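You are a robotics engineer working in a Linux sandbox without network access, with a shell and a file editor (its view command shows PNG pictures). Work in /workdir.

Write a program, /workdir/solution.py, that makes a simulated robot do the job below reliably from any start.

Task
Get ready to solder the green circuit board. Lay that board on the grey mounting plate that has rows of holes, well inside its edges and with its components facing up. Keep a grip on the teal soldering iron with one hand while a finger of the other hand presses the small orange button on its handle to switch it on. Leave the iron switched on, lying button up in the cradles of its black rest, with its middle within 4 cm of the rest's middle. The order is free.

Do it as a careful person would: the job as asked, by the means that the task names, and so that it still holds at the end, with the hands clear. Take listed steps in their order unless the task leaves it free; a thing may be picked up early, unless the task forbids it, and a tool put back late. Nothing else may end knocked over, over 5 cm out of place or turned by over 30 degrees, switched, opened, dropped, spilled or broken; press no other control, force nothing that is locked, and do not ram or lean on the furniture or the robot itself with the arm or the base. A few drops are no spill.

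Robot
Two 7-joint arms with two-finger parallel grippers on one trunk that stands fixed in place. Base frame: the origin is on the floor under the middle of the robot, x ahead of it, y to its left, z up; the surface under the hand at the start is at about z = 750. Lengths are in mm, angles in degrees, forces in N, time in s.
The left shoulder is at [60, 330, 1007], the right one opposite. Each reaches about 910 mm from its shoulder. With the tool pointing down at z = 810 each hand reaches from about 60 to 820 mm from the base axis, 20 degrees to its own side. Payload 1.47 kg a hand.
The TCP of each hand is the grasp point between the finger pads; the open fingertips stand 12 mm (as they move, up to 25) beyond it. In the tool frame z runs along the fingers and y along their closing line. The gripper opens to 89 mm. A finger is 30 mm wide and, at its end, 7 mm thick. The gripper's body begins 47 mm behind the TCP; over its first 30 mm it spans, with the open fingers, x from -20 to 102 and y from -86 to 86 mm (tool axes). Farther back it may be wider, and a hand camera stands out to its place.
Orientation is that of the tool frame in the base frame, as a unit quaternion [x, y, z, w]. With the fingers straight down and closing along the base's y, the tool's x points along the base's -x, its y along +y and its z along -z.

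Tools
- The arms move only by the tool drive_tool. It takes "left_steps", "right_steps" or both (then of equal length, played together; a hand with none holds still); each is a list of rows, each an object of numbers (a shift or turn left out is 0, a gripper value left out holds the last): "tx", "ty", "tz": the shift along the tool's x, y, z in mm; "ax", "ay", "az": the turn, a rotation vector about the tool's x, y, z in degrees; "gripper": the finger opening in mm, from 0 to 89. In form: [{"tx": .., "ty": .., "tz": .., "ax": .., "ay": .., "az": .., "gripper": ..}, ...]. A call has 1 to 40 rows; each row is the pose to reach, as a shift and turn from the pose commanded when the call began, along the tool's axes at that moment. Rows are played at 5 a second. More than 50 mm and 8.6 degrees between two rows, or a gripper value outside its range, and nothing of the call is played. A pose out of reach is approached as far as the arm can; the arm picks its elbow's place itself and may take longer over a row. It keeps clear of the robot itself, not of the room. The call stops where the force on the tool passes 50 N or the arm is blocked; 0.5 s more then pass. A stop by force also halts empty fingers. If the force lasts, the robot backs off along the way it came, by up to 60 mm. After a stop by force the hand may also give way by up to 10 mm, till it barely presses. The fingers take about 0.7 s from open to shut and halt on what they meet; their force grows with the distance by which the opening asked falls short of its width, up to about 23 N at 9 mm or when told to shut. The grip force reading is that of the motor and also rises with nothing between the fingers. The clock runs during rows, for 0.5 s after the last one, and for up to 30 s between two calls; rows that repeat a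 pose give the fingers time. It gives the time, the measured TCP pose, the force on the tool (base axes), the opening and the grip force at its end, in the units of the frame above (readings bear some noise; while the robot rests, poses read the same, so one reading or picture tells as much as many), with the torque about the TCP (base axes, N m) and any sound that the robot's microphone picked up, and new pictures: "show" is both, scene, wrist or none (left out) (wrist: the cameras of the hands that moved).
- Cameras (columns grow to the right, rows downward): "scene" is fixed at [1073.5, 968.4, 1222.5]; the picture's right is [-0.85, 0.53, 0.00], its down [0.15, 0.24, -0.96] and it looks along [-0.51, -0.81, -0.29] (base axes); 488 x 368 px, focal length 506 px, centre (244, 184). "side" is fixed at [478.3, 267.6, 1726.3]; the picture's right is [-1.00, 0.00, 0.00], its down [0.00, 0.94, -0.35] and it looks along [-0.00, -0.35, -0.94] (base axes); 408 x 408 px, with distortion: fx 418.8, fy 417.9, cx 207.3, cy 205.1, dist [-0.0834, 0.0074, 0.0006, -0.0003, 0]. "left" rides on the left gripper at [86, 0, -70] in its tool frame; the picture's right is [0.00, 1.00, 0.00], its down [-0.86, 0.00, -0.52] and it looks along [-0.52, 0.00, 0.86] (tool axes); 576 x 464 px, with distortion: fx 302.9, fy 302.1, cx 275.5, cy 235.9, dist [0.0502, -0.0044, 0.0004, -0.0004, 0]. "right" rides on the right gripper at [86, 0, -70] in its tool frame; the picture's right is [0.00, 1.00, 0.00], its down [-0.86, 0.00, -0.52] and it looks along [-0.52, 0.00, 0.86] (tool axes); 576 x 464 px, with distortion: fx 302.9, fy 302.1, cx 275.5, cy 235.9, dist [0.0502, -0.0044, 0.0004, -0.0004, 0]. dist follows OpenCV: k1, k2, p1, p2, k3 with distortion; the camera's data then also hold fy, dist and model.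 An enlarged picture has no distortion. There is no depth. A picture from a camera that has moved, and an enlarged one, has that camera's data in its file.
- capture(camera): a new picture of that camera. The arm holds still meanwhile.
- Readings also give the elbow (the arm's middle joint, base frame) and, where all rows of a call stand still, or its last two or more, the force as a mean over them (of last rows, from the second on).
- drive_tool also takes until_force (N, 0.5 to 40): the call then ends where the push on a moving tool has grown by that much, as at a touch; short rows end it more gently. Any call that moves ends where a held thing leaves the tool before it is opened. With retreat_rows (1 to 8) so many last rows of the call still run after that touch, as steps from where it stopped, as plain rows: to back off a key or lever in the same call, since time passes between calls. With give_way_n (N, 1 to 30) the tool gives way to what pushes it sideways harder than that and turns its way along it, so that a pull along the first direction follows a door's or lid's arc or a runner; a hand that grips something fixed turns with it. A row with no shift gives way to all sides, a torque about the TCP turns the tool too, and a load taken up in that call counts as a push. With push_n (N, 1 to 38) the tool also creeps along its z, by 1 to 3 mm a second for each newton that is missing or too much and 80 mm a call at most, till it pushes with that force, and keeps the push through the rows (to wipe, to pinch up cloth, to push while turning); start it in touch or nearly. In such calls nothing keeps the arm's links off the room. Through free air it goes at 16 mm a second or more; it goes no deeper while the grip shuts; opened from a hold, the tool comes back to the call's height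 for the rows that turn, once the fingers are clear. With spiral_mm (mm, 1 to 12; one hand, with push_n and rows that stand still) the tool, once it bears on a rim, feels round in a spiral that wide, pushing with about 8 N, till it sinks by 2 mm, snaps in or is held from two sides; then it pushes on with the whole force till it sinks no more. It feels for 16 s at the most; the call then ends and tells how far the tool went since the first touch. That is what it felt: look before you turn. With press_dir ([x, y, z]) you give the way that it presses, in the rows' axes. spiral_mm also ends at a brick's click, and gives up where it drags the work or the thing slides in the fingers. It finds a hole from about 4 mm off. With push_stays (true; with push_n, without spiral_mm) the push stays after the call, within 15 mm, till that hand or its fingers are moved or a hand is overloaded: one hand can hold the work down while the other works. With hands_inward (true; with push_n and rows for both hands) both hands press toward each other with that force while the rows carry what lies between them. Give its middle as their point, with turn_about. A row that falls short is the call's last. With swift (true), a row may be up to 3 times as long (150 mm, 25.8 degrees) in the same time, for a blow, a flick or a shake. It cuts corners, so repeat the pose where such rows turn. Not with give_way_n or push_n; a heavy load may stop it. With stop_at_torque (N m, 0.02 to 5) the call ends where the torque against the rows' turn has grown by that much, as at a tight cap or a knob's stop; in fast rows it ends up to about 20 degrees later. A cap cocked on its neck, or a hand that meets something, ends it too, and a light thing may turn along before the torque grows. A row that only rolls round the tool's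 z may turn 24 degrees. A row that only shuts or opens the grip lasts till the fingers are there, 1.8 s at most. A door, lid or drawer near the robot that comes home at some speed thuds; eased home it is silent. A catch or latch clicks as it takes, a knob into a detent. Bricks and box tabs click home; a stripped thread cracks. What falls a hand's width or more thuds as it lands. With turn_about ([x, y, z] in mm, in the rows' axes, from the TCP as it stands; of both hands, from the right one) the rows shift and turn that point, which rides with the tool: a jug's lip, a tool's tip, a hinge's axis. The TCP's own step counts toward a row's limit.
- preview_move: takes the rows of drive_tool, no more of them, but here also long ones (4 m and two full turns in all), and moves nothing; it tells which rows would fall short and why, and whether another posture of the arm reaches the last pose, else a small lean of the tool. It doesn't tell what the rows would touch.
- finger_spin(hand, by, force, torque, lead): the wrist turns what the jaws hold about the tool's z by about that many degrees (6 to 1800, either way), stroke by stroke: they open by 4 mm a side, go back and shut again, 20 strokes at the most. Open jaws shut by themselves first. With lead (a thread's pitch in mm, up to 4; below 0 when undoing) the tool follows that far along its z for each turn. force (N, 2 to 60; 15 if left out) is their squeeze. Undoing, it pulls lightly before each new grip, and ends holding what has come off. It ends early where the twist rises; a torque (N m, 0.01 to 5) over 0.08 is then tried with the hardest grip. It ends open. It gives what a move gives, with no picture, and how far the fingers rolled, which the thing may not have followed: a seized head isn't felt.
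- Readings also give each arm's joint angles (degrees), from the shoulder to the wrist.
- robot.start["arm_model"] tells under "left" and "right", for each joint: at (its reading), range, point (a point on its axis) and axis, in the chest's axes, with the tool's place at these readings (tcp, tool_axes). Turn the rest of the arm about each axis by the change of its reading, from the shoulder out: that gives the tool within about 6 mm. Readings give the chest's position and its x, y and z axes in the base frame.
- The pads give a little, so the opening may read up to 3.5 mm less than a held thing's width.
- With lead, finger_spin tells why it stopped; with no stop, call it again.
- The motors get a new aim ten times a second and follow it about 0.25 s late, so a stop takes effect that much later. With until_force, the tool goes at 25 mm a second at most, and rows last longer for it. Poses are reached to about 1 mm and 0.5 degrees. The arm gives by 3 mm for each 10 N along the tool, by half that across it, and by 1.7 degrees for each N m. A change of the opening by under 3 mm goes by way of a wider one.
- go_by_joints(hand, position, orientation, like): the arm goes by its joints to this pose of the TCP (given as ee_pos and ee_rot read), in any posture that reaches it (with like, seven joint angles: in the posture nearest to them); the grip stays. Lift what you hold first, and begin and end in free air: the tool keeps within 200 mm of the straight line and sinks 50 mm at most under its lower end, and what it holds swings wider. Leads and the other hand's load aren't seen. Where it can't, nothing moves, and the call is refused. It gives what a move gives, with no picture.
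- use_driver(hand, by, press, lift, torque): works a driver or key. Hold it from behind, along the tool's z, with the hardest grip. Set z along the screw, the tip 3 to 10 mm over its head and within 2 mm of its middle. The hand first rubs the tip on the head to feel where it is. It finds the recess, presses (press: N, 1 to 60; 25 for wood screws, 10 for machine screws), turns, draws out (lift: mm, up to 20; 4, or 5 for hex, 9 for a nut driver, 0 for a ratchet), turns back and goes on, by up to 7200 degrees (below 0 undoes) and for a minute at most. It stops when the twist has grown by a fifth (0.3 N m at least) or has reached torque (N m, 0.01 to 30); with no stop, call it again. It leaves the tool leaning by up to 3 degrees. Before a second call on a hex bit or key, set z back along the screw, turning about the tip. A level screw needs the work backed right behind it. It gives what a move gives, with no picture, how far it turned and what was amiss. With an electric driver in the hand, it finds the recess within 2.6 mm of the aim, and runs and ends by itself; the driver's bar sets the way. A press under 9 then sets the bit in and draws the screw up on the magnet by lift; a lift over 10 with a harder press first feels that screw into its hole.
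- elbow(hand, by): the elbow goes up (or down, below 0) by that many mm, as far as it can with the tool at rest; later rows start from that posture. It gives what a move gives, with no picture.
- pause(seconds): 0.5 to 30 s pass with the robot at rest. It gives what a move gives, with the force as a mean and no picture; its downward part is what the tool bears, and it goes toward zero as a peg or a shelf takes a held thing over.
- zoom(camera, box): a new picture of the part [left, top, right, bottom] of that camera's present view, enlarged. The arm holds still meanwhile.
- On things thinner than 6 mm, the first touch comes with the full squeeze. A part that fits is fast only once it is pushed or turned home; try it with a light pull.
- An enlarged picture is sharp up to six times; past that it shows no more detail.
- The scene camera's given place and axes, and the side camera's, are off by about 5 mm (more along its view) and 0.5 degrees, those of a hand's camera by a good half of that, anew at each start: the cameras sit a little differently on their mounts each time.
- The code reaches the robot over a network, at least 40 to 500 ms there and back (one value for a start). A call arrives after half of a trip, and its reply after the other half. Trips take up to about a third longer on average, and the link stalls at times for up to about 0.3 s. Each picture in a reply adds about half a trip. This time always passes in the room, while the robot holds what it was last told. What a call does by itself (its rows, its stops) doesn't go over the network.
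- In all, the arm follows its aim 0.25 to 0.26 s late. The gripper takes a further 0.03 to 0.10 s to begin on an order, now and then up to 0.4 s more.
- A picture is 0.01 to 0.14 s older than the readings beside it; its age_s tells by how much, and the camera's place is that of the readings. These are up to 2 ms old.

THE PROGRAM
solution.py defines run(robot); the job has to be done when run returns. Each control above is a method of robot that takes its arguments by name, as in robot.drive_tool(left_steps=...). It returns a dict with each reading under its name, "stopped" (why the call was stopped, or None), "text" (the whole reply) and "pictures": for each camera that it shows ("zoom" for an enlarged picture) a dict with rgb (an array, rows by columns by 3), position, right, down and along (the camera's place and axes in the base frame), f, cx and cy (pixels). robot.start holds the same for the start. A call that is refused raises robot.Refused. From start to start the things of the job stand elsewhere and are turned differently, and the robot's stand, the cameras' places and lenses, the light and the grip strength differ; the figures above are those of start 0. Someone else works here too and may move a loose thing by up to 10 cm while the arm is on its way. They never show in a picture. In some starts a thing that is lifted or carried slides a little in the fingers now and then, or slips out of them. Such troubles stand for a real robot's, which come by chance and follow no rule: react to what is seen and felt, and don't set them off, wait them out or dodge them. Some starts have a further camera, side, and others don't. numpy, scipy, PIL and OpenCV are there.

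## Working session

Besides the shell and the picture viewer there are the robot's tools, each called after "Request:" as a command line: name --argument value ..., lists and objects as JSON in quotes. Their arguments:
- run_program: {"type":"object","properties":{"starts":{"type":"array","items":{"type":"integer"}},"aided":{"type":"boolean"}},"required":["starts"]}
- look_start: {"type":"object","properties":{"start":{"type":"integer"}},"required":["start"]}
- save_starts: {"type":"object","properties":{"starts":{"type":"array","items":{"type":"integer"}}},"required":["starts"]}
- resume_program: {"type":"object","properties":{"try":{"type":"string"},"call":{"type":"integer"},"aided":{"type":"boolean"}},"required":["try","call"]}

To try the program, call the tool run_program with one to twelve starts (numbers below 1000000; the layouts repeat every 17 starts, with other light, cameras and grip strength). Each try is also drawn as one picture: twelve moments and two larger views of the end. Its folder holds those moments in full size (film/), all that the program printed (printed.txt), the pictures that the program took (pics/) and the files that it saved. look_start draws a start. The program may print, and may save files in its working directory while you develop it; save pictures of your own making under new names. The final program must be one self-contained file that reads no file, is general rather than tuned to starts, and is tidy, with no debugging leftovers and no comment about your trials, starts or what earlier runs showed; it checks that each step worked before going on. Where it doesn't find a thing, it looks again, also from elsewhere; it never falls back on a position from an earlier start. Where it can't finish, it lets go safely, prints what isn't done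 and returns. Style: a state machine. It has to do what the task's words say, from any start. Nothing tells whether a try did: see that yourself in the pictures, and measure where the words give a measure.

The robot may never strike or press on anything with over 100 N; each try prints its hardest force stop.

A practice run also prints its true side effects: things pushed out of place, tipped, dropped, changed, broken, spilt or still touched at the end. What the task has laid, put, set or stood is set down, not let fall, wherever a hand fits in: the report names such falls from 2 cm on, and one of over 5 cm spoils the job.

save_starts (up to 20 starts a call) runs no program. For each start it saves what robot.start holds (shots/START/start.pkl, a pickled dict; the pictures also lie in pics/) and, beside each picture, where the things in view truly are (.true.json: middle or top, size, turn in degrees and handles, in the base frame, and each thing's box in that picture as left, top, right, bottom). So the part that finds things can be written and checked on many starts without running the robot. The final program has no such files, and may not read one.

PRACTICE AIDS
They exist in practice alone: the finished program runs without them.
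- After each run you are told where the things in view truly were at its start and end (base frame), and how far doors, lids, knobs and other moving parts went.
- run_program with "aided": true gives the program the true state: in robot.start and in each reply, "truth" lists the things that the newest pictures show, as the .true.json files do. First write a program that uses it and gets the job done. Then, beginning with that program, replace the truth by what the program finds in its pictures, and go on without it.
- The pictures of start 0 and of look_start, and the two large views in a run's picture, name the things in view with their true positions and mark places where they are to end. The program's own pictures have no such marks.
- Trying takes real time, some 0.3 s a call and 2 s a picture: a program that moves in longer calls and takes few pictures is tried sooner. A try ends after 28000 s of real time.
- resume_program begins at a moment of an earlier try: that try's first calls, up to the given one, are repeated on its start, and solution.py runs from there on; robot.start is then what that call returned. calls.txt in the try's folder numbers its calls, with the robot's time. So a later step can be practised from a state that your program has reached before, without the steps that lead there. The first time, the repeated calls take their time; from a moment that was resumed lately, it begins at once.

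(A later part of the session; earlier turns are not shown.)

View /workdir/runs/010_start0/film.png

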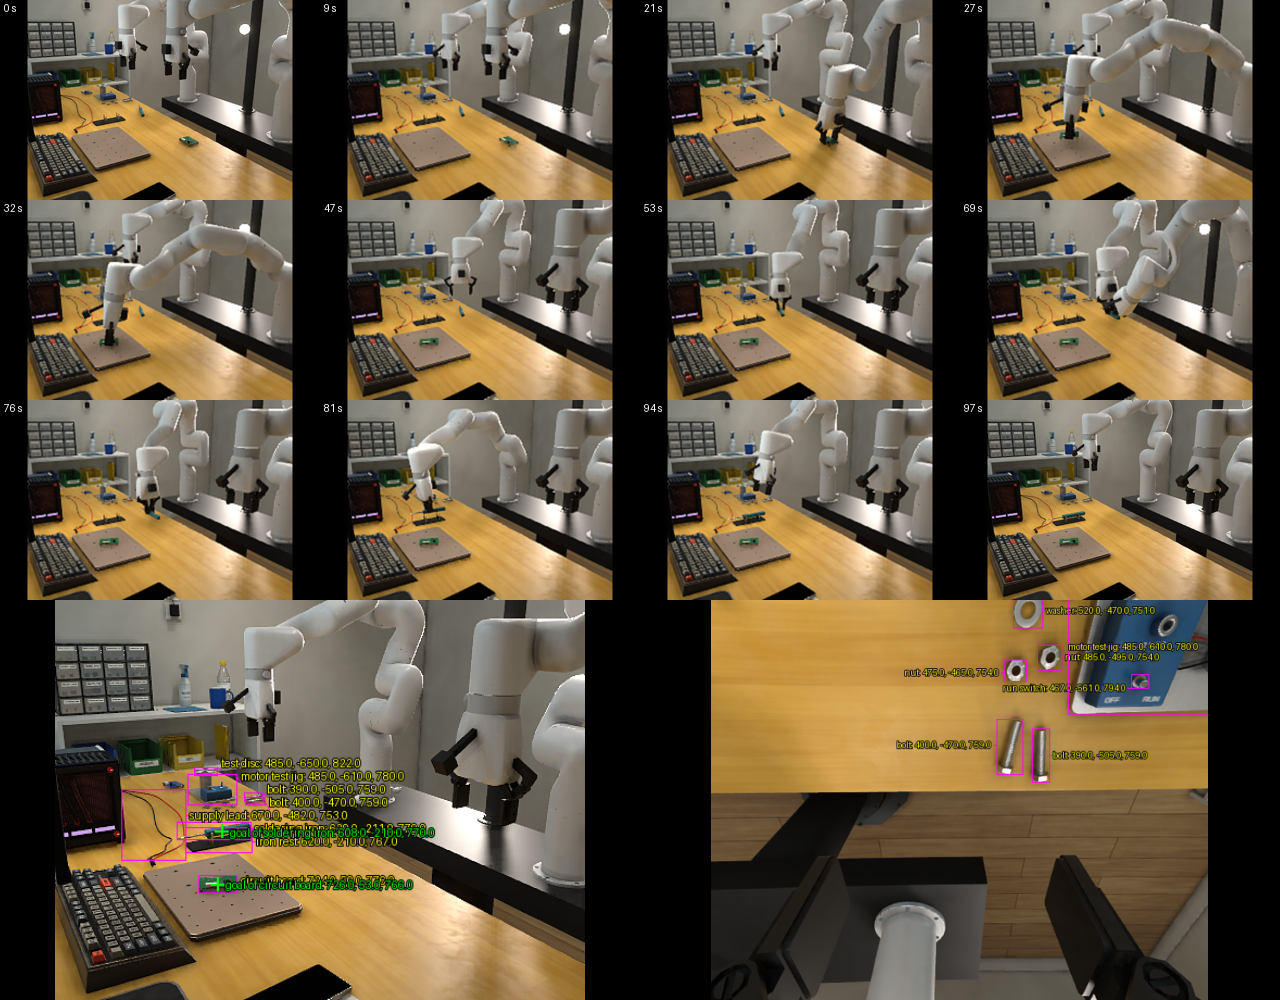

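Request:
run_program --starts '[1,2,3,4,5,6,7,8]' --aided true

```text
start 1: the program ran to its end; ended at 150 s after 93 calls; force stops 0; side effects: none; picture: runs/011_start1/film.png
truly, at the start (base frame, mm): circuit board middle [509.0, 345.0, 760.0], turned -120.0 degrees; mounting plate top [676.0, 153.0, 766.0], turned -90.0 degrees; soldering iron middle [428.0, 107.0, 759.0], turned 153.0 degrees; soldering iron button middle [454.0, 160.0, 769.0], slid to -0.0 (shut 0.0, open 2.0); iron rest top [558.0, -110.0, 770.0], turned -90.0 degrees; iron rest middle [570.0, -110.0, 767.0], turned -90.0 degrees; nut middle [425.0, -365.0, 754.0], turned -90.0 degrees; washer middle [470.0, -370.0, 751.0], turned -90.0 degrees; upper door latch middle [779.0, -215.0, 934.0], turned to 0.0 degrees (shut 0.0, open 90.0); bolt middle [350.0, -370.0, 759.0], turned -10.0 degrees; nut middle [435.0, -395.0, 754.0], turned -70.0 degrees; washer middle [490.0, -400.0, 751.0], turned -90.0 degrees; barrel plug middle [743.0, -53.0, 755.0], turned -100.0 degrees; mounting plate middle [676.0, 153.0, 758.0], turned -90.0 degrees; bolt middle [340.0, -405.0, 759.0], turned 7.0 degrees; supply lead middle [620.0, -381.0, 753.0]
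truly, at the end (base frame, mm): circuit board middle [676.0, 156.0, 776.0], turned 165.0 degrees; mounting plate top [676.0, 153.0, 766.0], turned -90.0 degrees; soldering iron middle [583.0, -111.0, 779.0], turned -90.0 degrees; soldering iron button middle [523.0, -111.0, 789.0], slid to -0.0 (shut 0.0, open 2.0); iron rest top [559.0, -110.0, 770.0], turned -90.0 degrees; run switch middle [417.0, -461.0, 794.0], turned to -22.0 degrees (shut -22.0, open 22.0); test disc middle [435.0, -550.0, 822.0], turned to -0.0 degrees (shut 0.0, open 360.0); nut middle [435.0, -395.0, 754.0], turned -70.0 degrees; nut middle [425.0, -365.0, 754.0], turned -90.0 degrees; bolt middle [350.0, -370.0, 759.0], turned -10.0 degrees; bolt middle [340.0, -405.0, 759.0], turned 7.0 degrees; motor test jig middle [435.0, -510.0, 780.0], turned -90.0 degrees; washer middle [470.0, -370.0, 751.0], turned -90.0 degrees; washer middle [490.0, -400.0, 751.0], turned -90.0 degrees; supply lead middle [620.0, -381.0, 753.0]; supply lead middle [662.0, -366.0, 753.0]
truly, parts that move: soldering iron button slides from 0 (shut) to 2 (open) mm: -0 at the start, -0 to 1.4 on the way, -0 at the end; upper door latch turns from 0 (shut) to 90 (open) degrees: 0 at the start, 0 to 0 on the way, 0 at the end; black phone side button slides from 0 (shut) to 1 (open) mm: -0 at the start, -0 to -0 on the way, -0 at the end; space key slides from 0 (shut) to 4 (open) mm: -0 at the start, -0 to -0 on the way, -0 at the end; right alt key slides from 0 (shut) to 4 (open) mm: -0 at the start, -0 to -0 on the way, -0 at the end; system key slides from 0 (shut) to 4 (open) mm: -0 at the start, -0 to -0 on the way, -0 at the end; menu key slides from 0 (shut) to 4 (open) mm: -0 at the start, -0 to -0 on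 the way, -0 at the end; comma key slides from 0 (shut) to 4 (open) mm: -0 at the start, -0 to -0 on the way, -0 at the end
PICK_BOARD: the circuit board is no longer in the left hand
RECOVER: the left hand was stopped: stopped in row 2 (left hand): the held thing left the tool; the commanded pose is now the measured one
SHIFT_IRON: the soldering iron is no longer in the left hand

start 2: the program ran to its end; ended at 96 s after 53 calls; force stops 0; side effects: none; picture: runs/011_start2/film.png
truly, at the start (base frame, mm): circuit board middle [381.0, 352.0, 760.0], turned -52.0 degrees; mounting plate top [726.0, 103.0, 766.0], turned -90.0 degrees; soldering iron middle [396.0, 7.0, 759.0], turned -165.0 degrees; soldering iron button middle [381.0, 64.0, 769.0], slid to -0.0 (shut 0.0, open 2.0); iron rest top [608.0, -160.0, 770.0], turned -90.0 degrees; iron rest middle [620.0, -160.0, 767.0], turned -90.0 degrees; nut middle [475.0, -415.0, 754.0], turned -90.0 degrees; bolt middle [400.0, -420.0, 759.0], turned -10.0 degrees; washer middle [520.0, -420.0, 751.0], turned -90.0 degrees; mounting plate middle [726.0, 103.0, 758.0], turned -90.0 degrees; barrel plug middle [793.0, -103.0, 755.0], turned -100.0 degrees; upper door latch middle [829.0, -265.0, 934.0], turned to 0.0 degrees (shut 0.0, open 90.0); nut middle [485.0, -445.0, 754.0], turned -70.0 degrees; bolt middle [390.0, -455.0, 759.0], turned 7.0 degrees; washer middle [540.0, -450.0, 751.0], turned -90.0 degrees
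truly, at the end (base frame, mm): circuit board middle [722.0, 101.0, 776.0], turned -19.0 degrees; mounting plate top [726.0, 103.0, 766.0], turned -90.0 degrees; soldering iron middle [630.0, -161.0, 779.0], turned -90.0 degrees; soldering iron button middle [571.0, -160.0, 789.0], slid to -0.0 (shut 0.0, open 2.0); iron rest top [608.0, -160.0, 770.0], turned -90.0 degrees; bolt middle [400.0, -420.0, 759.0], turned -10.0 degrees; run switch middle [467.0, -511.0, 794.0], turned to -22.0 degrees (shut -22.0, open 22.0); bolt middle [390.0, -455.0, 759.0], turned 7.0 degrees; nut middle [475.0, -415.0, 754.0], turned -90.0 degrees; nut middle [485.0, -445.0, 754.0], turned -70.0 degrees; washer middle [520.0, -420.0, 751.0], turned -90.0 degrees; washer middle [540.0, -450.0, 751.0], turned -90.0 degrees; test disc middle [485.0, -600.0, 822.0], turned to -0.0 degrees (shut 0.0, open 360.0); motor test jig middle [485.0, -560.0, 780.0], turned -90.0 degrees; supply lead middle [670.0, -431.0, 753.0]; supply lead middle [712.0, -416.0, 753.0]
truly, parts that move: soldering iron button slides from 0 (shut) to 2 (open) mm: -0 at the start, -0 to 1.2 on the way, -0 at the end; upper door latch turns from 0 (shut) to 90 (open) degrees: 0 at the start, 0 to 0 on the way, 0 at the end; test disc turns from 0 (shut) to 360 (open) degrees: -0 at the start, -0 to -0 on the way, -0 at the end; right alt key slides from 0 (shut) to 4 (open) mm: -0 at the start, -0 to -0 on the way, -0 at the end; system key slides from 0 (shut) to 4 (open) mm: -0 at the start, -0 to -0 on the way, -0 at the end; space key slides from 0 (shut) to 4 (open) mm: -0 at the start, -0 to -0 on the way, -0 at the end; menu key slides from 0 (shut) to 4 (open) mm: -0 at the start, -0 to -0 on the way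, -0 at the end; comma key slides from 0 (shut) to 4 (open) mm: -0 at the start, -0 to -0 on the way, -0 at the end

start 3: the program ran to its end; ended at 105 s after 53 calls; force stops 0; side effects: none; picture: runs/011_start3/film.png
truly, at the start (base frame, mm): circuit board middle [472.0, 195.0, 760.0], turned -26.0 degrees; mounting plate top [726.0, 153.0, 766.0], turned -90.0 degrees; soldering iron middle [424.0, 24.0, 759.0], turned -20.0 degrees; soldering iron button middle [403.0, -32.0, 769.0], slid to -0.0 (shut 0.0, open 2.0); iron rest top [608.0, -110.0, 770.0], turned -90.0 degrees; mounting plate middle [726.0, 153.0, 758.0], turned -90.0 degrees; iron rest middle [620.0, -110.0, 767.0], turned -90.0 degrees; bolt middle [400.0, -370.0, 759.0], turned -10.0 degrees; nut middle [475.0, -365.0, 754.0], turned -90.0 degrees; tissue middle [739.0, 520.0, 750.0]; phone middle [759.0, 509.0, 754.0], turned -81.0 degrees; bolt middle [390.0, -405.0, 759.0], turned 7.0 degrees; washer middle [520.0, -370.0, 751.0], turned -90.0 degrees; nut middle [485.0, -395.0, 754.0], turned -70.0 degrees
truly, at the end (base frame, mm): circuit board middle [721.0, 152.0, 776.0], turned -15.0 degrees; mounting plate top [726.0, 153.0, 766.0], turned -90.0 degrees; soldering iron middle [631.0, -110.0, 779.0], turned -90.0 degrees; soldering iron button middle [571.0, -110.0, 789.0], slid to -0.0 (shut 0.0, open 2.0); iron rest top [608.0, -110.0, 770.0], turned -90.0 degrees; run switch middle [467.0, -461.0, 794.0], turned to -22.0 degrees (shut -22.0, open 22.0); bolt middle [390.0, -405.0, 759.0], turned 7.0 degrees; bolt middle [400.0, -370.0, 759.0], turned -10.0 degrees; test disc middle [485.0, -550.0, 822.0], turned to -0.0 degrees (shut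 0.0, open 360.0); nut middle [475.0, -365.0, 754.0], turned -90.0 degrees; nut middle [485.0, -395.0, 754.0], turned -70.0 degrees; motor test jig middle [485.0, -510.0, 780.0], turned -90.0 degrees; washer middle [520.0, -370.0, 751.0], turned -90.0 degrees; washer middle [540.0, -400.0, 751.0], turned -90.0 degrees; supply lead middle [670.0, -382.0, 753.0]; supply lead middle [711.0, -367.0, 753.0]
truly, parts that move: soldering iron button slides from 0 (shut) to 2 (open) mm: -0 at the start, -0 to 1.2 on the way, -0 at the end; run switch turns from -22 (shut) to 22 (open) degrees: -22 at the start, -22 to -22 on the way, -22 at the end; test disc turns from 0 (shut) to 360 (open) degrees: -0 at the start, -0 to -0 on the way, -0 at the end; right alt key slides from 0 (shut) to 4 (open) mm: -0 at the start, -0 to -0 on the way, -0 at the end; system key slides from 0 (shut) to 4 (open) mm: -0 at the start, -0 to -0 on the way, -0 at the end; space key slides from 0 (shut) to 4 (open) mm: -0 at the start, -0 to -0 on the way, -0 at the end; menu key slides from 0 (shut) to 4 (open) mm: -0 at the start, -0 to -0 on the way, -0 at the end; comma key slides from 0 (shut) to 4 (open) mm: -0 at the start, -0 to -0 on the way, -0 at the end

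start 4: the program ran to its end; ended at 128 s after 65 calls; force stops 0; side effects: none; picture: runs/011_start4/film.png
truly, at the start (base frame, mm): circuit board middle [423.0, 299.0, 760.0], turned 108.0 degrees; mounting plate top [776.0, 103.0, 766.0], turned -90.0 degrees; soldering iron middle [553.0, 7.0, 759.0], turned -61.0 degrees; soldering iron button middle [501.0, -21.0, 769.0], slid to -0.0 (shut 0.0, open 2.0); iron rest top [658.0, -160.0, 770.0], turned -90.0 degrees; iron rest middle [670.0, -160.0, 767.0], turned -90.0 degrees; bolt middle [450.0, -420.0, 759.0], turned -10.0 degrees; nut middle [525.0, -415.0, 754.0], turned -90.0 degrees; bolt middle [440.0, -455.0, 759.0], turned 7.0 degrees; washer middle [570.0, -420.0, 751.0], turned -90.0 degrees; nut middle [535.0, -445.0, 754.0], turned -70.0 degrees; run switch middle [517.0, -511.0, 794.0], turned to -22.0 degrees (shut -22.0, open 22.0); washer middle [590.0, -450.0, 751.0], turned -90.0 degrees
truly, at the end (base frame, mm): circuit board middle [777.0, 102.0, 776.0], turned 162.0 degrees; mounting plate top [776.0, 103.0, 766.0], turned -90.0 degrees; soldering iron middle [683.0, -161.0, 779.0], turned -90.0 degrees; soldering iron button middle [624.0, -161.0, 789.0], slid to -0.0 (shut 0.0, open 2.0); iron rest top [658.0, -160.0, 770.0], turned -90.0 degrees; bolt middle [450.0, -420.0, 759.0], turned -10.0 degrees; bolt middle [440.0, -455.0, 759.0], turned 7.0 degrees; run switch middle [517.0, -511.0, 794.0], turned to -22.0 degrees (shut -22.0, open 22.0); nut middle [525.0, -415.0, 754.0], turned -90.0 degrees; nut middle [535.0, -445.0, 754.0], turned -70.0 degrees; washer middle [570.0, -420.0, 751.0], turned -90.0 degrees; test disc middle [535.0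, -600.0, 822.0], turned to -0.0 degrees (shut 0.0, open 360.0); motor test jig middle [535.0, -560.0, 780.0], turned -90.0 degrees; washer middle [590.0, -450.0, 751.0], turned -90.0 degrees; supply lead middle [720.0, -432.0, 753.0]; supply lead middle [761.0, -417.0, 753.0]
truly, parts that move: soldering iron button slides from 0 (shut) to 2 (open) mm: -0 at the start, -0 to 0.8 on the way, -0 at the end; run switch turns from -22 (shut) to 22 (open) degrees: -22 at the start, -22 to -22 on the way, -22 at the end; test disc turns from 0 (shut) to 360 (open) degrees: -0 at the start, -0 to -0 on the way, -0 at the end; space key slides from 0 (shut) to 4 (open) mm: -0 at the start, -0 to -0 on the way, -0 at the end; right alt key slides from 0 (shut) to 4 (open) mm: -0 at the start, -0 to -0 on the way, -0 at the end; system key slides from 0 (shut) to 4 (open) mm: -0 at the start, -0 to -0 on the way, -0 at the end; menu key slides from 0 (shut) to 4 (open) mm: -0 at the start, -0 to -0 on the way, -0 at the end; comma key slides from 0 (shut) to 4 (open) mm: -0 at the start, -0 to -0 on the way, -0 at the end
PICK_BOARD: the circuit board isn't where it was

start 5: the program ran to its end; ended at 233 s after 126 calls; force stops 0; side effects: none; picture: runs/011_start5/film.png
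truly, at the start (base frame, mm): circuit board middle [504.0, 350.0, 760.0], turned -173.0 degrees; mounting plate top [726.0, 153.0, 766.0], turned -90.0 degrees; soldering iron middle [534.0, 170.0, 759.0], turned 9.0 degrees; soldering iron button middle [543.0, 111.0, 769.0], slid to -0.0 (shut 0.0, open 2.0); iron rest top [608.0, -110.0, 770.0], turned -90.0 degrees; iron rest middle [620.0, -110.0, 767.0], turned -90.0 degrees; nut middle [475.0, -365.0, 754.0], turned -90.0 degrees; bolt middle [400.0, -370.0, 759.0], turned -10.0 degrees; washer middle [520.0, -370.0, 751.0], turned -90.0 degrees; nut middle [485.0, -395.0, 754.0], turned -70.0 degrees; bolt middle [390.0, -405.0, 759.0], turned 7.0 degrees; washer middle [540.0, -400.0, 751.0], turned -90.0 degrees; barrel plug middle [793.0, -53.0, 755.0], turned -100.0 degrees; supply lead middle [670.0, -381.0, 753.0]
truly, at the end (base frame, mm): circuit board middle [727.0, 155.0, 776.0], turned 165.0 degrees; mounting plate top [726.0, 153.0, 766.0], turned -90.0 degrees; soldering iron middle [630.0, -110.0, 779.0], turned -90.0 degrees; soldering iron button middle [571.0, -110.0, 789.0], slid to -0.0 (shut 0.0, open 2.0); iron rest top [608.0, -110.0, 770.0], turned -90.0 degrees; run switch middle [467.0, -461.0, 794.0], turned to -22.0 degrees (shut -22.0, open 22.0); bolt middle [390.0, -405.0, 759.0], turned 7.0 degrees; bolt middle [400.0, -370.0, 759.0], turned -10.0 degrees; test disc middle [485.0, -550.0, 822.0], turned to -0.0 degrees (shut 0.0, open 360.0); nut middle [475.0, -365.0, 754.0], turned -90.0 degrees; nut middle [485.0, -395.0, 754.0], turned -70.0 degrees; motor test jig middle [485.0, -510.0, 780.0], turned -90.0 degrees; washer middle [520.0, -370.0, 751.0], turned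 -90.0 degrees; washer middle [540.0, -400.0, 751.0], turned -90.0 degrees; supply lead middle [670.0, -381.0, 753.0]; supply lead middle [712.0, -366.0, 753.0]
truly, parts that move: soldering iron button slides from 0 (shut) to 2 (open) mm: -0 at the start, -0 to 1.5 on the way, -0 at the end; test disc turns from 0 (shut) to 360 (open) degrees: -0 at the start, -0 to -0 on the way, -0 at the end; space key slides from 0 (shut) to 4 (open) mm: -0 at the start, -0 to -0 on the way, -0 at the end; right alt key slides from 0 (shut) to 4 (open) mm: -0 at the start, -0 to -0 on the way, -0 at the end; alt key slides from 0 (shut) to 4 (open) mm: -0 at the start, -0 to -0 on the way, -0 at the end; function key slides from 0 (shut) to 4 (open) mm: -0 at the start, -0 to -0 on the way, -0 at the end; system key slides from 0 (shut) to 4 (open) mm: -0 at the start, -0 to -0 on the way, -0 at the end; menu key slides from 0 (shut) to 4 (open) mm: -0 at the start, -0 to -0 on the way, -0 at the end
PICK_BOARD: the circuit board is out of reach
LAY_BOARD: the circuit board is no longer in the left hand
SHIFT_IRON: the soldering iron isn't under the hand
SWITCH_ON: the soldering iron's lamp stays dark
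RECOVER: the soldering iron is no longer in the right hand

start 6: the program ran to its end; ended at 156 s after 81 calls; force stops 0; side effects: none; picture: runs/011_start6/film.png
truly, at the start (base frame, mm): circuit board middle [495.0, 310.0, 760.0], turned -62.0 degrees; mounting plate top [726.0, 153.0, 766.0], turned -90.0 degrees; soldering iron middle [501.0, -14.0, 759.0], turned 116.0 degrees; soldering iron button middle [554.0, 12.0, 769.0], slid to -0.0 (shut 0.0, open 2.0); iron rest top [608.0, -110.0, 770.0], turned -90.0 degrees; iron rest middle [620.0, -110.0, 767.0], turned -90.0 degrees; nut middle [475.0, -365.0, 754.0], turned -90.0 degrees; bolt middle [400.0, -370.0, 759.0], turned -10.0 degrees; washer middle [520.0, -370.0, 751.0], turned -90.0 degrees; nut middle [485.0, -395.0, 754.0], turned -70.0 degrees; bolt middle [390.0, -405.0, 759.0], turned 7.0 degrees; washer middle [540.0, -400.0, 751.0], turned -90.0 degrees; supply lead middle [670.0, -382.0, 753.0]; supply lead middle [711.0, -367.0, 753.0]; motor test jig middle [485.0, -510.0, 780.0], turned -90.0 degrees; test disc middle [485.0, -550.0, 822.0], turned to -0.0 degrees (shut 0.0, open 360.0)
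truly, at the end (base frame, mm): circuit board middle [725.0, 154.0, 776.0], turned -15.0 degrees; mounting plate top [726.0, 153.0, 766.0], turned -90.0 degrees; soldering iron middle [633.0, -111.0, 779.0], turned -90.0 degrees; soldering iron button middle [573.0, -111.0, 789.0], slid to -0.0 (shut 0.0, open 2.0); iron rest top [608.0, -110.0, 770.0], turned -90.0 degrees; run switch middle [467.0, -461.0, 794.0], turned to -22.0 degrees (shut -22.0, open 22.0); bolt middle [390.0, -405.0, 759.0], turned 7.0 degrees; bolt middle [400.0, -370.0, 759.0], turned -10.0 degrees; test disc middle [485.0, -550.0, 822.0], turned to -0.0 degrees (shut 0.0, open 360.0); nut middle [475.0, -365.0, 754.0], turned -90.0 degrees; nut middle [485.0, -395.0, 754.0], turned -70.0 degrees; motor test jig middle [485.0, -510.0, 780.0], turned -90.0 degrees; washer middle [520.0, -370.0, 751.0], turned -90.0 degrees; washer middle [540.0, -400.0, 751.0], turned -90.0 degrees; supply lead middle [670.0, -382.0, 753.0]; supply lead middle [711.0, -367.0, 753.0]
truly, parts that move: soldering iron button slides from 0 (shut) to 2 (open) mm: -0 at the start, -0 to 1.3 on the way, -0 at the end; test disc turns from 0 (shut) to 360 (open) degrees: -0 at the start, -0 to -0 on the way, -0 at the end; right alt key slides from 0 (shut) to 4 (open) mm: -0 at the start, -0 to -0 on the way, -0 at the end; space key slides from 0 (shut) to 4 (open) mm: -0 at the start, -0 to -0 on the way, -0 at the end; system key slides from 0 (shut) to 4 (open) mm: -0 at the start, -0 to -0 on the way, -0 at the end; menu key slides from 0 (shut) to 4 (open) mm: -0 at the start, -0 to -0 on the way, -0 at the end; letter m key slides from 0 (shut) to 4 (open) mm: -0 at the start, -0 to -0 on the way, -0 at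 the end; comma key slides from 0 (shut) to 4 (open) mm: -0 at the start, -0 to -0 on the way, -0 at the end

start 7: the program ran to its end; ended at 114 s after 64 calls; force stops 0; side effects: none; picture: runs/011_start7/film.png
truly, at the start (base frame, mm): circuit board middle [429.0, 254.0, 760.0], turned -136.0 degrees; mounting plate top [776.0, 53.0, 766.0], turned -90.0 degrees; soldering iron middle [453.0, 24.0, 759.0], turned 10.0 degrees; soldering iron button middle [463.0, -35.0, 769.0], slid to -0.0 (shut 0.0, open 2.0); iron rest top [658.0, -210.0, 770.0], turned -90.0 degrees; iron rest middle [670.0, -210.0, 767.0], turned -90.0 degrees; bolt middle [450.0, -470.0, 759.0], turned -10.0 degrees; nut middle [525.0, -465.0, 754.0], turned -90.0 degrees
truly, at the end (base frame, mm): circuit board middle [776.0, 51.0, 776.0], turned -21.0 degrees; mounting plate top [776.0, 53.0, 766.0], turned -90.0 degrees; soldering iron middle [678.0, -211.0, 779.0], turned -90.0 degrees; soldering iron button middle [619.0, -211.0, 789.0], slid to -0.0 (shut 0.0, open 2.0); iron rest top [658.0, -210.0, 770.0], turned -90.0 degrees; bolt middle [450.0, -470.0, 759.0], turned -10.0 degrees; bolt middle [440.0, -505.0, 759.0], turned 7.0 degrees; nut middle [525.0, -465.0, 754.0], turned -90.0 degrees; run switch middle [517.0, -561.0, 794.0], turned to -22.0 degrees (shut -22.0, open 22.0); nut middle [535.0, -495.0, 754.0], turned -70.0 degrees; washer middle [570.0, -470.0, 751.0], turned -90.0 degrees; washer middle [590.0, -500.0, 751.0], turned -90.0 degrees; motor test jig middle [535.0, -610.0, 780.0], turned -90.0 degrees; test disc middle [535.0, -650.0, 822.0], turned to -0.0 degrees (shut 0.0, open 360.0); supply lead middle [720.0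, -482.0, 753.0]; iron rest middle [670.0, -210.0, 767.0], turned -90.0 degrees
truly, parts that move: soldering iron button slides from 0 (shut) to 2 (open) mm: -0 at the start, -0 to 0.8 on the way, -0 at the end; test disc turns from 0 (shut) to 360 (open) degrees: -0 at the start, -0 to -0 on the way, -0 at the end; right alt key slides from 0 (shut) to 4 (open) mm: -0 at the start, -0 to -0 on the way, -0 at the end; system key slides from 0 (shut) to 4 (open) mm: -0 at the start, -0 to -0 on the way, -0 at the end; space key slides from 0 (shut) to 4 (open) mm: -0 at the start, -0 to -0 on the way, -0 at the end; menu key slides from 0 (shut) to 4 (open) mm: -0 at the start, -0 to -0 on the way, -0 at the end; comma key slides from 0 (shut) to 4 (open) mm: -0 at the start, -0 to -0 on the way, -0 at the end; letter m key slides from 0 (shut) to 4 (open) mm: -0 at the start, -0 to -0 on the way, -0 at the end

start 8: the program ran to its end; ended at 106 s after 59 calls; force stops 0; side effects: none; picture: runs/011_start8/film.png
truly, at the start (base frame, mm): circuit board middle [469.0, 340.0, 760.0], turned 144.0 degrees; mounting plate top [676.0, 103.0, 766.0], turned -90.0 degrees; soldering iron middle [384.0, 102.0, 759.0], turned -77.0 degrees; soldering iron button middle [327.0, 89.0, 769.0], slid to -0.0 (shut 0.0, open 2.0); iron rest top [558.0, -160.0, 770.0], turned -90.0 degrees; iron rest middle [570.0, -160.0, 767.0], turned -90.0 degrees; upper door latch middle [779.0, -265.0, 934.0], turned to 0.0 degrees (shut 0.0, open 90.0); mounting plate middle [676.0, 103.0, 758.0], turned -90.0 degrees; tissue middle [689.0, 470.0, 750.0]; phone middle [709.0, 459.0, 754.0], turned -81.0 degrees; barrel plug middle [743.0, -103.0,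 755.0], turned -100.0 degrees; nut middle [425.0, -415.0, 754.0], turned -90.0 degrees; washer middle [470.0, -420.0, 751.0], turned -90.0 degrees; bolt middle [350.0, -420.0, 759.0], turned -10.0 degrees; crumpled tissue middle [678.0, 547.0, 764.0]; nut middle [435.0, -445.0, 754.0], turned -70.0 degrees
truly, at the end (base frame, mm): circuit board middle [676.0, 107.0, 776.0], turned 160.0 degrees; mounting plate top [676.0, 103.0, 766.0], turned -90.0 degrees; soldering iron middle [580.0, -160.0, 779.0], turned -90.0 degrees; soldering iron button middle [521.0, -160.0, 789.0], slid to -0.0 (shut 0.0, open 2.0); iron rest top [558.0, -160.0, 770.0], turned -90.0 degrees; run switch middle [417.0, -511.0, 794.0], turned to -22.0 degrees (shut -22.0, open 22.0); nut middle [425.0, -415.0, 754.0], turned -90.0 degrees; nut middle [435.0, -445.0, 754.0], turned -70.0 degrees; bolt middle [350.0, -420.0, 759.0], turned -10.0 degrees; washer middle [470.0, -420.0, 751.0], turned -90.0 degrees; bolt middle [340.0, -455.0, 759.0], turned 7.0 degrees; washer middle [490.0, -450.0, 751.0], turned -90.0 degrees; test disc middle [435.0, -600.0, 822.0], turned to -0.0 degrees (shut 0.0, open 360.0); motor test jig middle [435.0, -560.0, 780.0], turned -90.0 degrees; supply lead middle [620.0, -431.0, 753.0]; supply lead middle [662.0, -416.0, 753.0]
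truly, parts that move: soldering iron button slides from 0 (shut) to 2 (open) mm: -0 at the start, -0 to 1.3 on the way, -0 at the end; upper door latch turns from 0 (shut) to 90 (open) degrees: 0 at the start, 0 to 0 on the way, 0 at the end; right alt key slides from 0 (shut) to 4 (open) mm: -0 at the start, -0 to -0 on the way, -0 at the end; space key slides from 0 (shut) to 4 (open) mm: -0 at the start, -0 to -0 on the way, -0 at the end; system key slides from 0 (shut) to 4 (open) mm: -0 at the start, -0 to -0 on the way, -0 at the end; menu key slides from 0 (shut) to 4 (open) mm: -0 at the start, -0 to -0 on the way, -0 at the end; letter m key slides from 0 (shut) to 4 (open) mm: -0 at the start, -0 to -0 on the way, -0 at the end; comma key slides from 0 (shut) to 4 (open) mm: -0 at the start, -0 to -0 on the way, -0 at the end
```

```bash
cd /workdir; cat > dev/lg.sh <<'E'
#!/bin/bash
# compact log
grep -v -E "contrast|mount |capture" runs/$1/log.txt | sed -E 's/stopped in row ([0-9]+) \([a-z]+ hand\): the force on the tool changed.{0,40}/TOUCH@\1/; s/ F=\[[^]]*\]//; s/ +/ /g' | cut -c1-${2:-170}
E
chmod +x dev/lg.sh; dev/lg.sh 011_start5 260 | head -175
```

```text
== SURVEY
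 fit plate 1v flat m=0.81 s=0.76 sp=1.0 [720.4 152.6 766. ] [90.2 -0. 0. ] err [ 0.4 -5.6 -0. ] 0.2 truetilt 0
 fit rest 1v flat m=0.71 s=0.82 sp=1.2 [760.5 497.6 754. ] [12.5 0. 0. ] err [140.5 607.6 -0. ] 12.5 truetilt 0
 fit rest 1v flat m=0.44 s=1.00 sp=1.9 [904.9 447.2 754. ] [90.6 0. -0. ] err [284.9 557.2 0. ] -89.4 truetilt 0
 fit rest 1v flat m=0.58 s=0.61 sp=2.3 [306.4 436.4 754. ] [90.3 -0. -0. ] err [-313.6 546.4 0. ] -89.7 truetilt 0
 fit board 1v flat m=1.00 s=1.00 sp=0.5 [501.4 350. 759. ] [ 6.7 0. -0. ] err [ 2.5 -0.3 0. ] -0.3 truetilt 0
 fit iron 1v flat m=0.98 s=1.00 sp=0.7 [536.1 136.2 759. ] [99. -0. 0.] err [ 0.8 3.2 -0. ] -0.0 truetilt 0
 fit rest 1v flat m=1.00 s=1.00 sp=0.6 [ 620.8 -110.9 754. ] [-0.2 0. -0. ] err [ 0.8 -0.9 -0. ] -0.2 truetilt 0
== PICK_BOARD
 #1 t=9 right n=34 [412.7, -384.0, 970.8] j7=-17.7 w=88.7 
 #2 t=10 right n=3 [408.6, -399.7, 967.3] j7=-10.3 w=88.7 
 #3 preview left hand would fall short: row 8, 9 (row 8: joint 7 at its end (1 is at the shoulder); short by 10.0 mm and 128.0 degrees; another posture of the arm reaches the last pose)
!! PICK_BOARD: the circuit board is out of reach
== RECOVER
== CHECK_BOARD
 #5 t=18 left n=34 [620.3, 189.5, 994.2] j7=-37.6 w=88.9 
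 #6 t=20 left n=5 [640.7, 173.7, 989.0] j7=-22.1 w=88.9 
 fit plate 1v flat m=0.91 s=0.97 sp=0.5 [727.2 153.4 766. ] [90. 0. 0.] err [-0.4 1.2 -0. ] -0.0 truetilt 0
 fit board 1v flat m=1.00 s=0.58 sp=0.6 [505.2 349.9 759. ] [ 7.2 -0. -0. ] err [-1.2 0.3 -0. ] 0.2 truetilt 0
== PICK_BOARD
 #9 t=24 left n=11 [503.9, 350.0, 846.8] j7=-18.1 w=88.9 
 #10 t=26 left n=3 [504.8, 349.6, 851.3] j7=-17.7 w=88.9 
 fit board 1v flat m=1.00 s=1.00 sp=0.3 [504.5 350.2 759. ] [ 7. -0. -0.] err [-0.5 -0.1 0. ] 0.0 truetilt 0
 #12 t=27 left n=3 [504.2, 350.5, 804.7] j7=-23.2 w=71.9 
 fit board 1v flat m=1.00 s=1.00 sp=0.2 [504.4 350.1 759. ] [ 7. -0. 0.] err [-0.4 -0.1 -0. ] 0.0 truetilt 0
 #14 t=31 left n=11 [504.9, 348.9, 775.9] j7=-27.4 w=71.9 3 
 #15 t=33 left n=3 [504.8, 349.0, 776.0] j7=-27.3 w=49.8 
 #16 t=34 left n=4 [504.9, 350.7, 816.4] j7=-21.8 w=49.8 
== LAY_BOARD
 #17 t=37 left n=18 [597.8, 265.5, 816.5] j7=-22.0 w=0.0 stopped in row 9 (left hand): the held thing left the tool; the commanded pose is now the 
!! LAY_BOARD: the circuit board is no longer in the left hand
== RECOVER
 #18 t=38 left n=3 [598.2, 267.8, 861.0] j7=-18.8 w=0.0 
== CHECK_BOARD
 #20 t=41 left n=8 [647.2, 176.1, 990.1] j7=-19.3 w=88.9 
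 fit plate 1v flat m=1.00 s=1.00 sp=0.5 [727.3 153.2 766. ] [90. 0. -0.] err [-0.2 1.3 -0. ] -0.0 truetilt 0
 fit board 1v flat m=0.02 s=1.00 sp=33.6 [597.2 273.5 759. ] [ 1.5 -0. 0. ] err [-69.7 65.8 0. ] -3.5 truetilt 0
 fit board 1v loose m=0.03 s=1.00 sp=36.3 [597.3 272.5 758.9] [ 3.3 -0.1 -0. ] err [-69.7 66.8 -0.1] -1.7 truetilt 0
 fit board 1v flat m=1.00 s=0.69 sp=0.6 [523.1 332.7 759. ] [ 5.6 -0. -0. ] err [-1.1 0.4 -0. ] 0.6 truetilt 0
== PICK_BOARD
 #23 t=45 left n=10 [522.1, 334.6, 849.7] j7=-16.1 w=88.9 
 fit board 1v flat m=1.00 s=1.00 sp=0.3 [522.8 333. 759. ] [ 5.4 -0. -0. ] err [-0.8 0. 0. ] 0.4 truetilt 0
 #25 t=47 left n=3 [523.6, 334.8, 803.4] j7=-21.8 w=71.8 
 fit board 1v flat m=1.00 s=1.00 sp=0.2 [522.2 333.3 759. ] [ 5.5 -0. 0. ] err [-0.3 -0.2 0. ] 0.5 truetilt 0
 #27 t=50 left n=11 [521.8, 334.5, 774.3] j7=-25.4 w=71.8 3 
 #28 t=52 left n=3 [522.0, 334.5, 774.8] j7=-25.3 w=50.0 
 #29 t=54 left n=4 [521.9, 333.8, 816.4] j7=-19.8 w=50.0 
== LAY_BOARD
 #30 t=58 left n=17 [726.8, 154.5, 814.5] j7=-16.5 w=50.0 
 #31 t=62 left n=26 [727.2, 155.0, 795.4] j7=-17.4 w=50.0 2 TOUCH@19
 #32 t=64 left n=3 [727.2, 154.9, 795.4] j7=-17.4 w=66.0 
 #33 t=66 left n=4 [728.2, 154.3, 860.9] j7=-15.5 w=66.0 
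== CHECK_BOARD
 #35 t=68 left n=7 [647.0, 175.2, 989.1] j7=-17.5 w=89.1 
 fit plate 1v flat m=0.95 s=1.00 sp=0.5 [727.3 153.5 766. ] [90. 0. 0.] err [-0.5 1.3 -0. ] -0.0 truetilt 0
 fit board 1v flat m=0.71 s=1.00 sp=0.5 [727.7 154.9 775. ] [-15.1 -0. 0. ] err [-0.7 -0.1 -0. ] -0.1 truetilt 0
 fit board 1v loose m=0.71 s=1.00 sp=3.4 [727.6 154.8 775.7] [-15.1 0. 0.5] err [-0.6 -0. 0.7] -0.1 truetilt 0
 fit board 1v flat m=0.71 s=1.00 sp=0.5 [727.7 154.9 775. ] [164.9 0. -0. ] err [-0.7 -0.1 0. ] -0.1 truetilt 0
 fit board 1v loose m=0.71 s=1.00 sp=3.4 [727.6 154.9 775.7] [164.9 -0. -0.5] err [-0.6 -0. 0.7] -0.1 truetilt 0
 #38 t=71 left n=5 [657.5, 171.8, 881.5] j7=-27.9 w=89.1 
 fit board 1v flat m=0.72 s=1.00 sp=0.3 [727.4 155.2 775. ] [-14.9 -0. 0. ] err [-0.3 -0.3 -0. ] 0.1 truetilt 0
 fit board 1v loose m=0.72 s=1.00 sp=1.9 [727.2 155.1 775.6] [-14.9 -0.6 2. ] err [-0.2 -0.1 0.6] 0.1 truetilt 0
 fit board 1v flat m=0.72 s=1.00 sp=0.3 [727.4 155.2 775. ] [165.1 0. -0. ] err [-0.3 -0.3 0. ] 0.1 truetilt 0
 fit board 1v loose m=0.72 s=1.00 sp=1.9 [727.2 155.1 775.6] [165.1 0.6 -1.9] err [-0.2 -0.1 0.6] 0.1 truetilt 0
 #41 t=75 left n=11 [662.1, 107.8, 962.1] j7=40.7 w=89.1 
 fit board 1v flat m=0.91 s=1.00 sp=0.4 [727.1 156.4 775. ] [-14.8 -0. 0. ] err [ 0.2 -1.3 -0. ] 0.2 truetilt 0
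== PICK_IRON
== SHIFT_IRON
 #44 t=82 left n=28 [533.3, 157.2, 851.2] j7=-74.6 w=89.1 
 fit iron 1v flat m=0.00 s=1.00 sp=46.9 [536.1 136.2 759. ] [99. 0. 0.] err [ 79.3 -25.5 0. ] -0.0 truetilt 0
 fit iron 1v loose m=0.00 s=1.00 sp=49.0 [536.1 136.2 759. ] [99. 0. 0.] err [ 79.3 -25.5 0. ] -0.0 truetilt 0
 fit iron 1v flat m=1.00 s=0.53 sp=0.4 [522.9 52.7 759. ] [98.7 0. 0. ] err [-1.1 0.7 -0. ] -0.3 truetilt 0
!! SHIFT_IRON: the soldering iron isn't under the hand
== RECOVER
== CHECK_IRON
 #47 t=88 left n=15 [491.7, 154.1, 874.2] j7=-2.8 w=89.1 
 fit iron 1v flat m=0.00 s=1.00 sp=46.9 [536.1 136.2 759. ] [99. 0. 0.] err [ 79.3 -25.5 0. ] -0.0 truetilt 0
 fit iron 1v loose m=0.00 s=1.00 sp=49.0 [536.1 136.2 759. ] [99. 0. 0.] err [ 79.3 -25.5 0. ] -0.0 truetilt 0
 fit iron 1v flat m=1.00 s=1.00 sp=0.3 [524.3 53.4 759. ] [98.7 0. 0. ] err [-0.6 -0.8 0. ] -0.3 truetilt 0
 lamp_state False
 fit rest 1v flat m=0.00 s=0.00 sp=inf [ 620.8 -110.9 754. ] [-0.2 0. -0. ] err [ 0.8 -0.9 -0. ] -0.2 truetilt 0
 #49 t=91 left n=11 [408.7, 399.8, 967.4] j7=16.3 w=89.1 
 #51 t=95 right n=13 [561.8, -132.2, 863.1] j7=4.5 w=88.7 
 fit rest 1v flat m=1.00 s=1.00 sp=0.3 [ 619.6 -109.6 754. ] [-0.1 0. -0. ] err [-0.4 0.4 -0. ] -0.1 truetilt 0
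== PICK_IRON
 #54 t=101 right n=21 [520.2, 79.0, 855.0] j7=-41.7 w=88.7 
 fit iron 1v flat m=0.97 s=1.00 sp=0.4 [523.1 55.6 759. ] [98.7 0. -0. ] err [1.7 0.1 0. ] -0.3 truetilt 0
 #56 t=103 right n=3 [519.3, 81.3, 808.0] j7=-39.9 w=40.5 
 fit iron 1v flat m=0.97 s=1.00 sp=0.3 [523. 56. 759.] [98.7 0. -0. ] err [ 2.1 0.1 -0. ] -0.3 truetilt 0
 #58 t=106 right n=11 [518.0, 82.0, 778.5] j7=-38.9 w=40.5 3 
 #59 t=108 right n=3 [518.0, 82.0, 778.7] j7=-38.9 w=18.1 
 #60 t=110 right n=4 [518.5, 81.4, 819.2] j7=-40.4 w=18.1 
== SWITCH_ON
 fit iron 1v hand m=0.95 s=0.51 sp=1.3 [523.1 54.8 799.1] [98.9 0.5 0.2] err [ 1.9 -0. 0.1] -0.1 truetilt 0
 #62 t=119 right n=39 [470.4, 28.6, 820.3] j7=98.8 w=18.1 
 #63 t=121 right n=6 [464.6, 22.5, 820.6] j7=118.1 w=18.1 
 fit iron 1v hand m=0.96 s=0.46 sp=1.6 [463.6 50.9 796.9] [-90. -3.7 -0.3] err [-0.4 -1.4 -3.1] -0.0 truetilt 4
 #65 t=124 left n=11 [462.9, 160.6, 876.5] j7=6.4 w=0.1 
 #66 t=126 left n=4 [462.9, 112.7, 841.8] j7=6.7 w=0.1 
 fit iron 2v hand m=0.83 s=0.53 sp=0.7 [463.8 50.3 794.3] [-90.2 -3.3 -0.2] err [ 0.2 -1.2 -5.7] -0.2 truetilt 4
 #69 t=128 left n=3 [464.6, 89.7, 829.3] j7=7.4 w=0.1 
 #70 t=132 left n=23 [465.2, 89.0, 823.8] j7=7.0 w=0.1 3 TOUCH@15ick
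 #71 t=133 left n=3 [462.9, 91.8, 828.5] j7=7.1 w=0.1 
 #72 t=135 left n=3 [462.7, 111.6, 838.7] j7=6.3 w=0.1 
 fit iron 2v hand m=0.83 s=0.51 sp=0.6 [463.7 50.2 793.3] [-90.3 -3.1 -0.2] err [ 0.3 -1.3 -5.7] -0.3 truetilt 4
 lamp_state False
 lamp_state None
 #75 t=137 left n=3 [463.8, 89.8, 829.1] j7=7.2 w=0.1 
 #76 t=141 left n=23 [464.1, 89.3, 822.5] j7=6.7 w=0.1 3 TOUCH@15ick
 #77 t=142 left n=3 [463.2, 90.6, 827.9] j7=7.0 w=0.1 
 #78 t=144 left n=3 [462.9, 112.5, 838.7] j7=6.1 w=0.1 
 fit iron 2v hand m=0.84 s=0.51 sp=0.7 [463.2 49.4 792.4] [-90.3 -3.6 -0.1] err [ 0.1 -0.8 -5.6] -0.3 truetilt 4
 lamp_state False
 lamp_state None
 #81 t=146 left n=3 [463.9, 89.4, 827.8] j7=7.0 w=0.1 
 #82 t=150 left n=23 [463.7, 88.7, 820.6] j7=6.5 w=0.1 4.5 TOUCH@17ick, click
 #83 t=152 left n=3 [462.4, 90.6, 826.2] j7=6.9 w=0.1 
 #84 t=153 left n=3 [463.3, 110.4, 834.6] j7=5.9 w=0.1 
 fit iron 2v hand m=0.84 s=0.50 sp=0.7 [463.1 49.1 790.2] [-90.4 -4. -0.3] err [ 0.4 -0.9 -5.8] -0.4 truetilt 5
 lamp_state False
 lamp_state None
 #87 t=155 left n=3 [463.1, 88.7, 825.4] j7=6.8 w=0.1 
 #88 t=160 left n=23 [463.5, 88.1, 818.1] j7=6.2 w=0.1 4.5 TOUCH@18ick
 #89 t=161 left n=3 [463.2, 90.6, 823.3] j7=6.4 w=0.1 
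 #90 t=162 left n=3 [462.7, 110.3, 833.9] j7=5.2 w=0.1 
 fit iron 2v hand m=0.85 s=0.51 sp=0.7 [462.6 48.7 788. ] [-90.4 -4.5 -0.2] err [-0.2 -0.4 -6. ] -0.4 truetilt 5
 lamp_state False
 lamp_state None
 #93 t=165 left n=3 [463.2, 87.4, 823.3] j7=6.1 w=0.1 
 #94 t=170 left n=23 [463.3, 88.4, 814.8] j7=5.3 w=0.1 6 TOUCH@20ick, click
 #95 t=171 left n=3 [463.2, 89.5, 820.0] j7=6.1 w=0.1 
!! SWITCH_ON: the soldering iron's lamp stays dark
== RECOVER
 #96 t=173 left n=5 [463.6, 142.0, 908.0] j7=8.5 w=0.1 
 #97 t=176 left n=11 [409.0, 400.4, 967.9] j7=16.0 w=88.6 
 #98 t=182 right n=39 [463.3, 61.1, 814.1] j7=9.6 w=0.0 stopped in row 28 (right hand): the held thing left the tool; the commanded pose is now th
!! RECOVER: the soldering iron is no longer in the right hand
== RECOVER
 #99 t=184 right n=3 [463.0, 62.1, 860.2] j7=9.1 w=0.0 
== CHECK_IRON
 #100 t=188 right n=18 [410.4, -400.3, 966.8] j7=-8.3 w=88.7 
 #102 t=192 left n=13 [408.4, 64.4, 906.4] j7=7.8 w=88.6 
 fit iron 1v flat m=1.00 s=1.00 sp=0.4 [434.4 42.2 759. ] [13.6 0. 0. ] err [ 0.8 -0.6 0. ] -0.4 truetilt 0
 lamp_state True
 fit rest 1v flat m=0.00 s=0.00 sp=inf [ 619.6 -109.6 754. ] [-0.1 0. -0. ] err [-0.4 0.4 -0. ] -0.1 truetilt 0
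 #104 t=196 left n=13 [408.8, 400.8, 968.4] j7=15.6 w=88.6 
 #106 t=199 right n=13 [561.3, -131.8, 863.2] j7=2.5 w=88.7 
 fit rest 1v flat m=1.00 s=1.00 sp=0.3 [ 619.7 -109.7 754. ] [-0.1 0. -0. ] err [-0.3 0.3 -0. ] -0.1 truetilt 0
== PICK_IRON
 #109 t=203 right n=9 [459.9, 48.2, 855.6] j7=30.2 w=88.7 
 fit iron 1v flat m=0.97 s=1.00 sp=0.4 [433.4 43.1 759. ] [13.5 0. -0. ] err [-0. 0.5 -0. ] -0.5 truetilt 0
 #111 t=205 right n=3 [458.8, 49.0, 808.3] j7=30.4 w=39.6 
 fit iron 1v flat m=0.97 s=1.00 sp=0.4 [433.9 43. 759. ] [13.5 0. -0. ] err [ 0.4 0.3 -0. ] -0.5 truetilt 0
 #113 t=208 right n=11 [458.5, 49.0, 778.4] j7=30.5 w=39.6 3 
 #114 t=210 right n=3 [458.6, 49.0, 778.6] j7=30.5 w=17.9 
 #115 t=212 right n=4 [459.0, 49.5, 820.2] j7=30.4 w=17.9 
== SWITCH_ON
 fit iron 1v hand m=0.62 s=0.51 sp=1.4 [433. 43.3 799.6] [13.6 1.1 0. ] err [-0.3 0.7 -0.4] -0.4 truetilt 0
 lamp_state True
== LAY_IRON
 #117 t=216 right n=14 [618.8, -109.1, 820.3] j7=21.3 w=17.9 
 fit iron 1v hand m=0.95 s=0.53 sp=1.6 [ 590.7 -109. 797.7] [-0.2 0.7 -0.1] err [-1.8 0. -3.3] -0.2 truetilt 1
 fit rest 1v flat m=1.00 s=0.68 sp=0.3 [ 619.7 -110. 754. ] [-0.1 0. 0. ] err [-0.3 -0. -0. ] -0.1 truetilt 0
 #119 t=218 right n=3 [620.9, -110.2, 819.8] j7=21.1 w=17.9 
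 #120 t=222 right n=21 [621.4, -109.8, 800.1] j7=21.0 w=17.9 2 TOUCH@20
 #121 t=224 right n=3 [621.5, -109.7, 800.2] j7=21.1 w=33.9 
 #122 t=226 right n=4 [620.1, -109.5, 859.8] j7=21.2 w=33.9 
== CHECK_IRON
 #124 t=229 right n=10 [539.2, -130.5, 888.6] j7=2.7 w=88.8 
 fit iron 1v flat m=1.00 s=1.00 sp=0.3 [ 596.2 -109.5 779. ] [-0.2 0. 0. ] err [ 0.7 0.5 -0. ] -0.2 truetilt 0
 lamp_state True
 fit rest 1v flat m=0.99 s=0.79 sp=0.4 [ 619.8 -109.6 753.9] [-0.1 0. 0. ] err [-0.2 0.4 -0.1] -0.1 truetilt 0
== FINISH
 #126 t=233 right n=12 [408.8, -399.7, 967.7] j7=-8.6 w=88.8 
```

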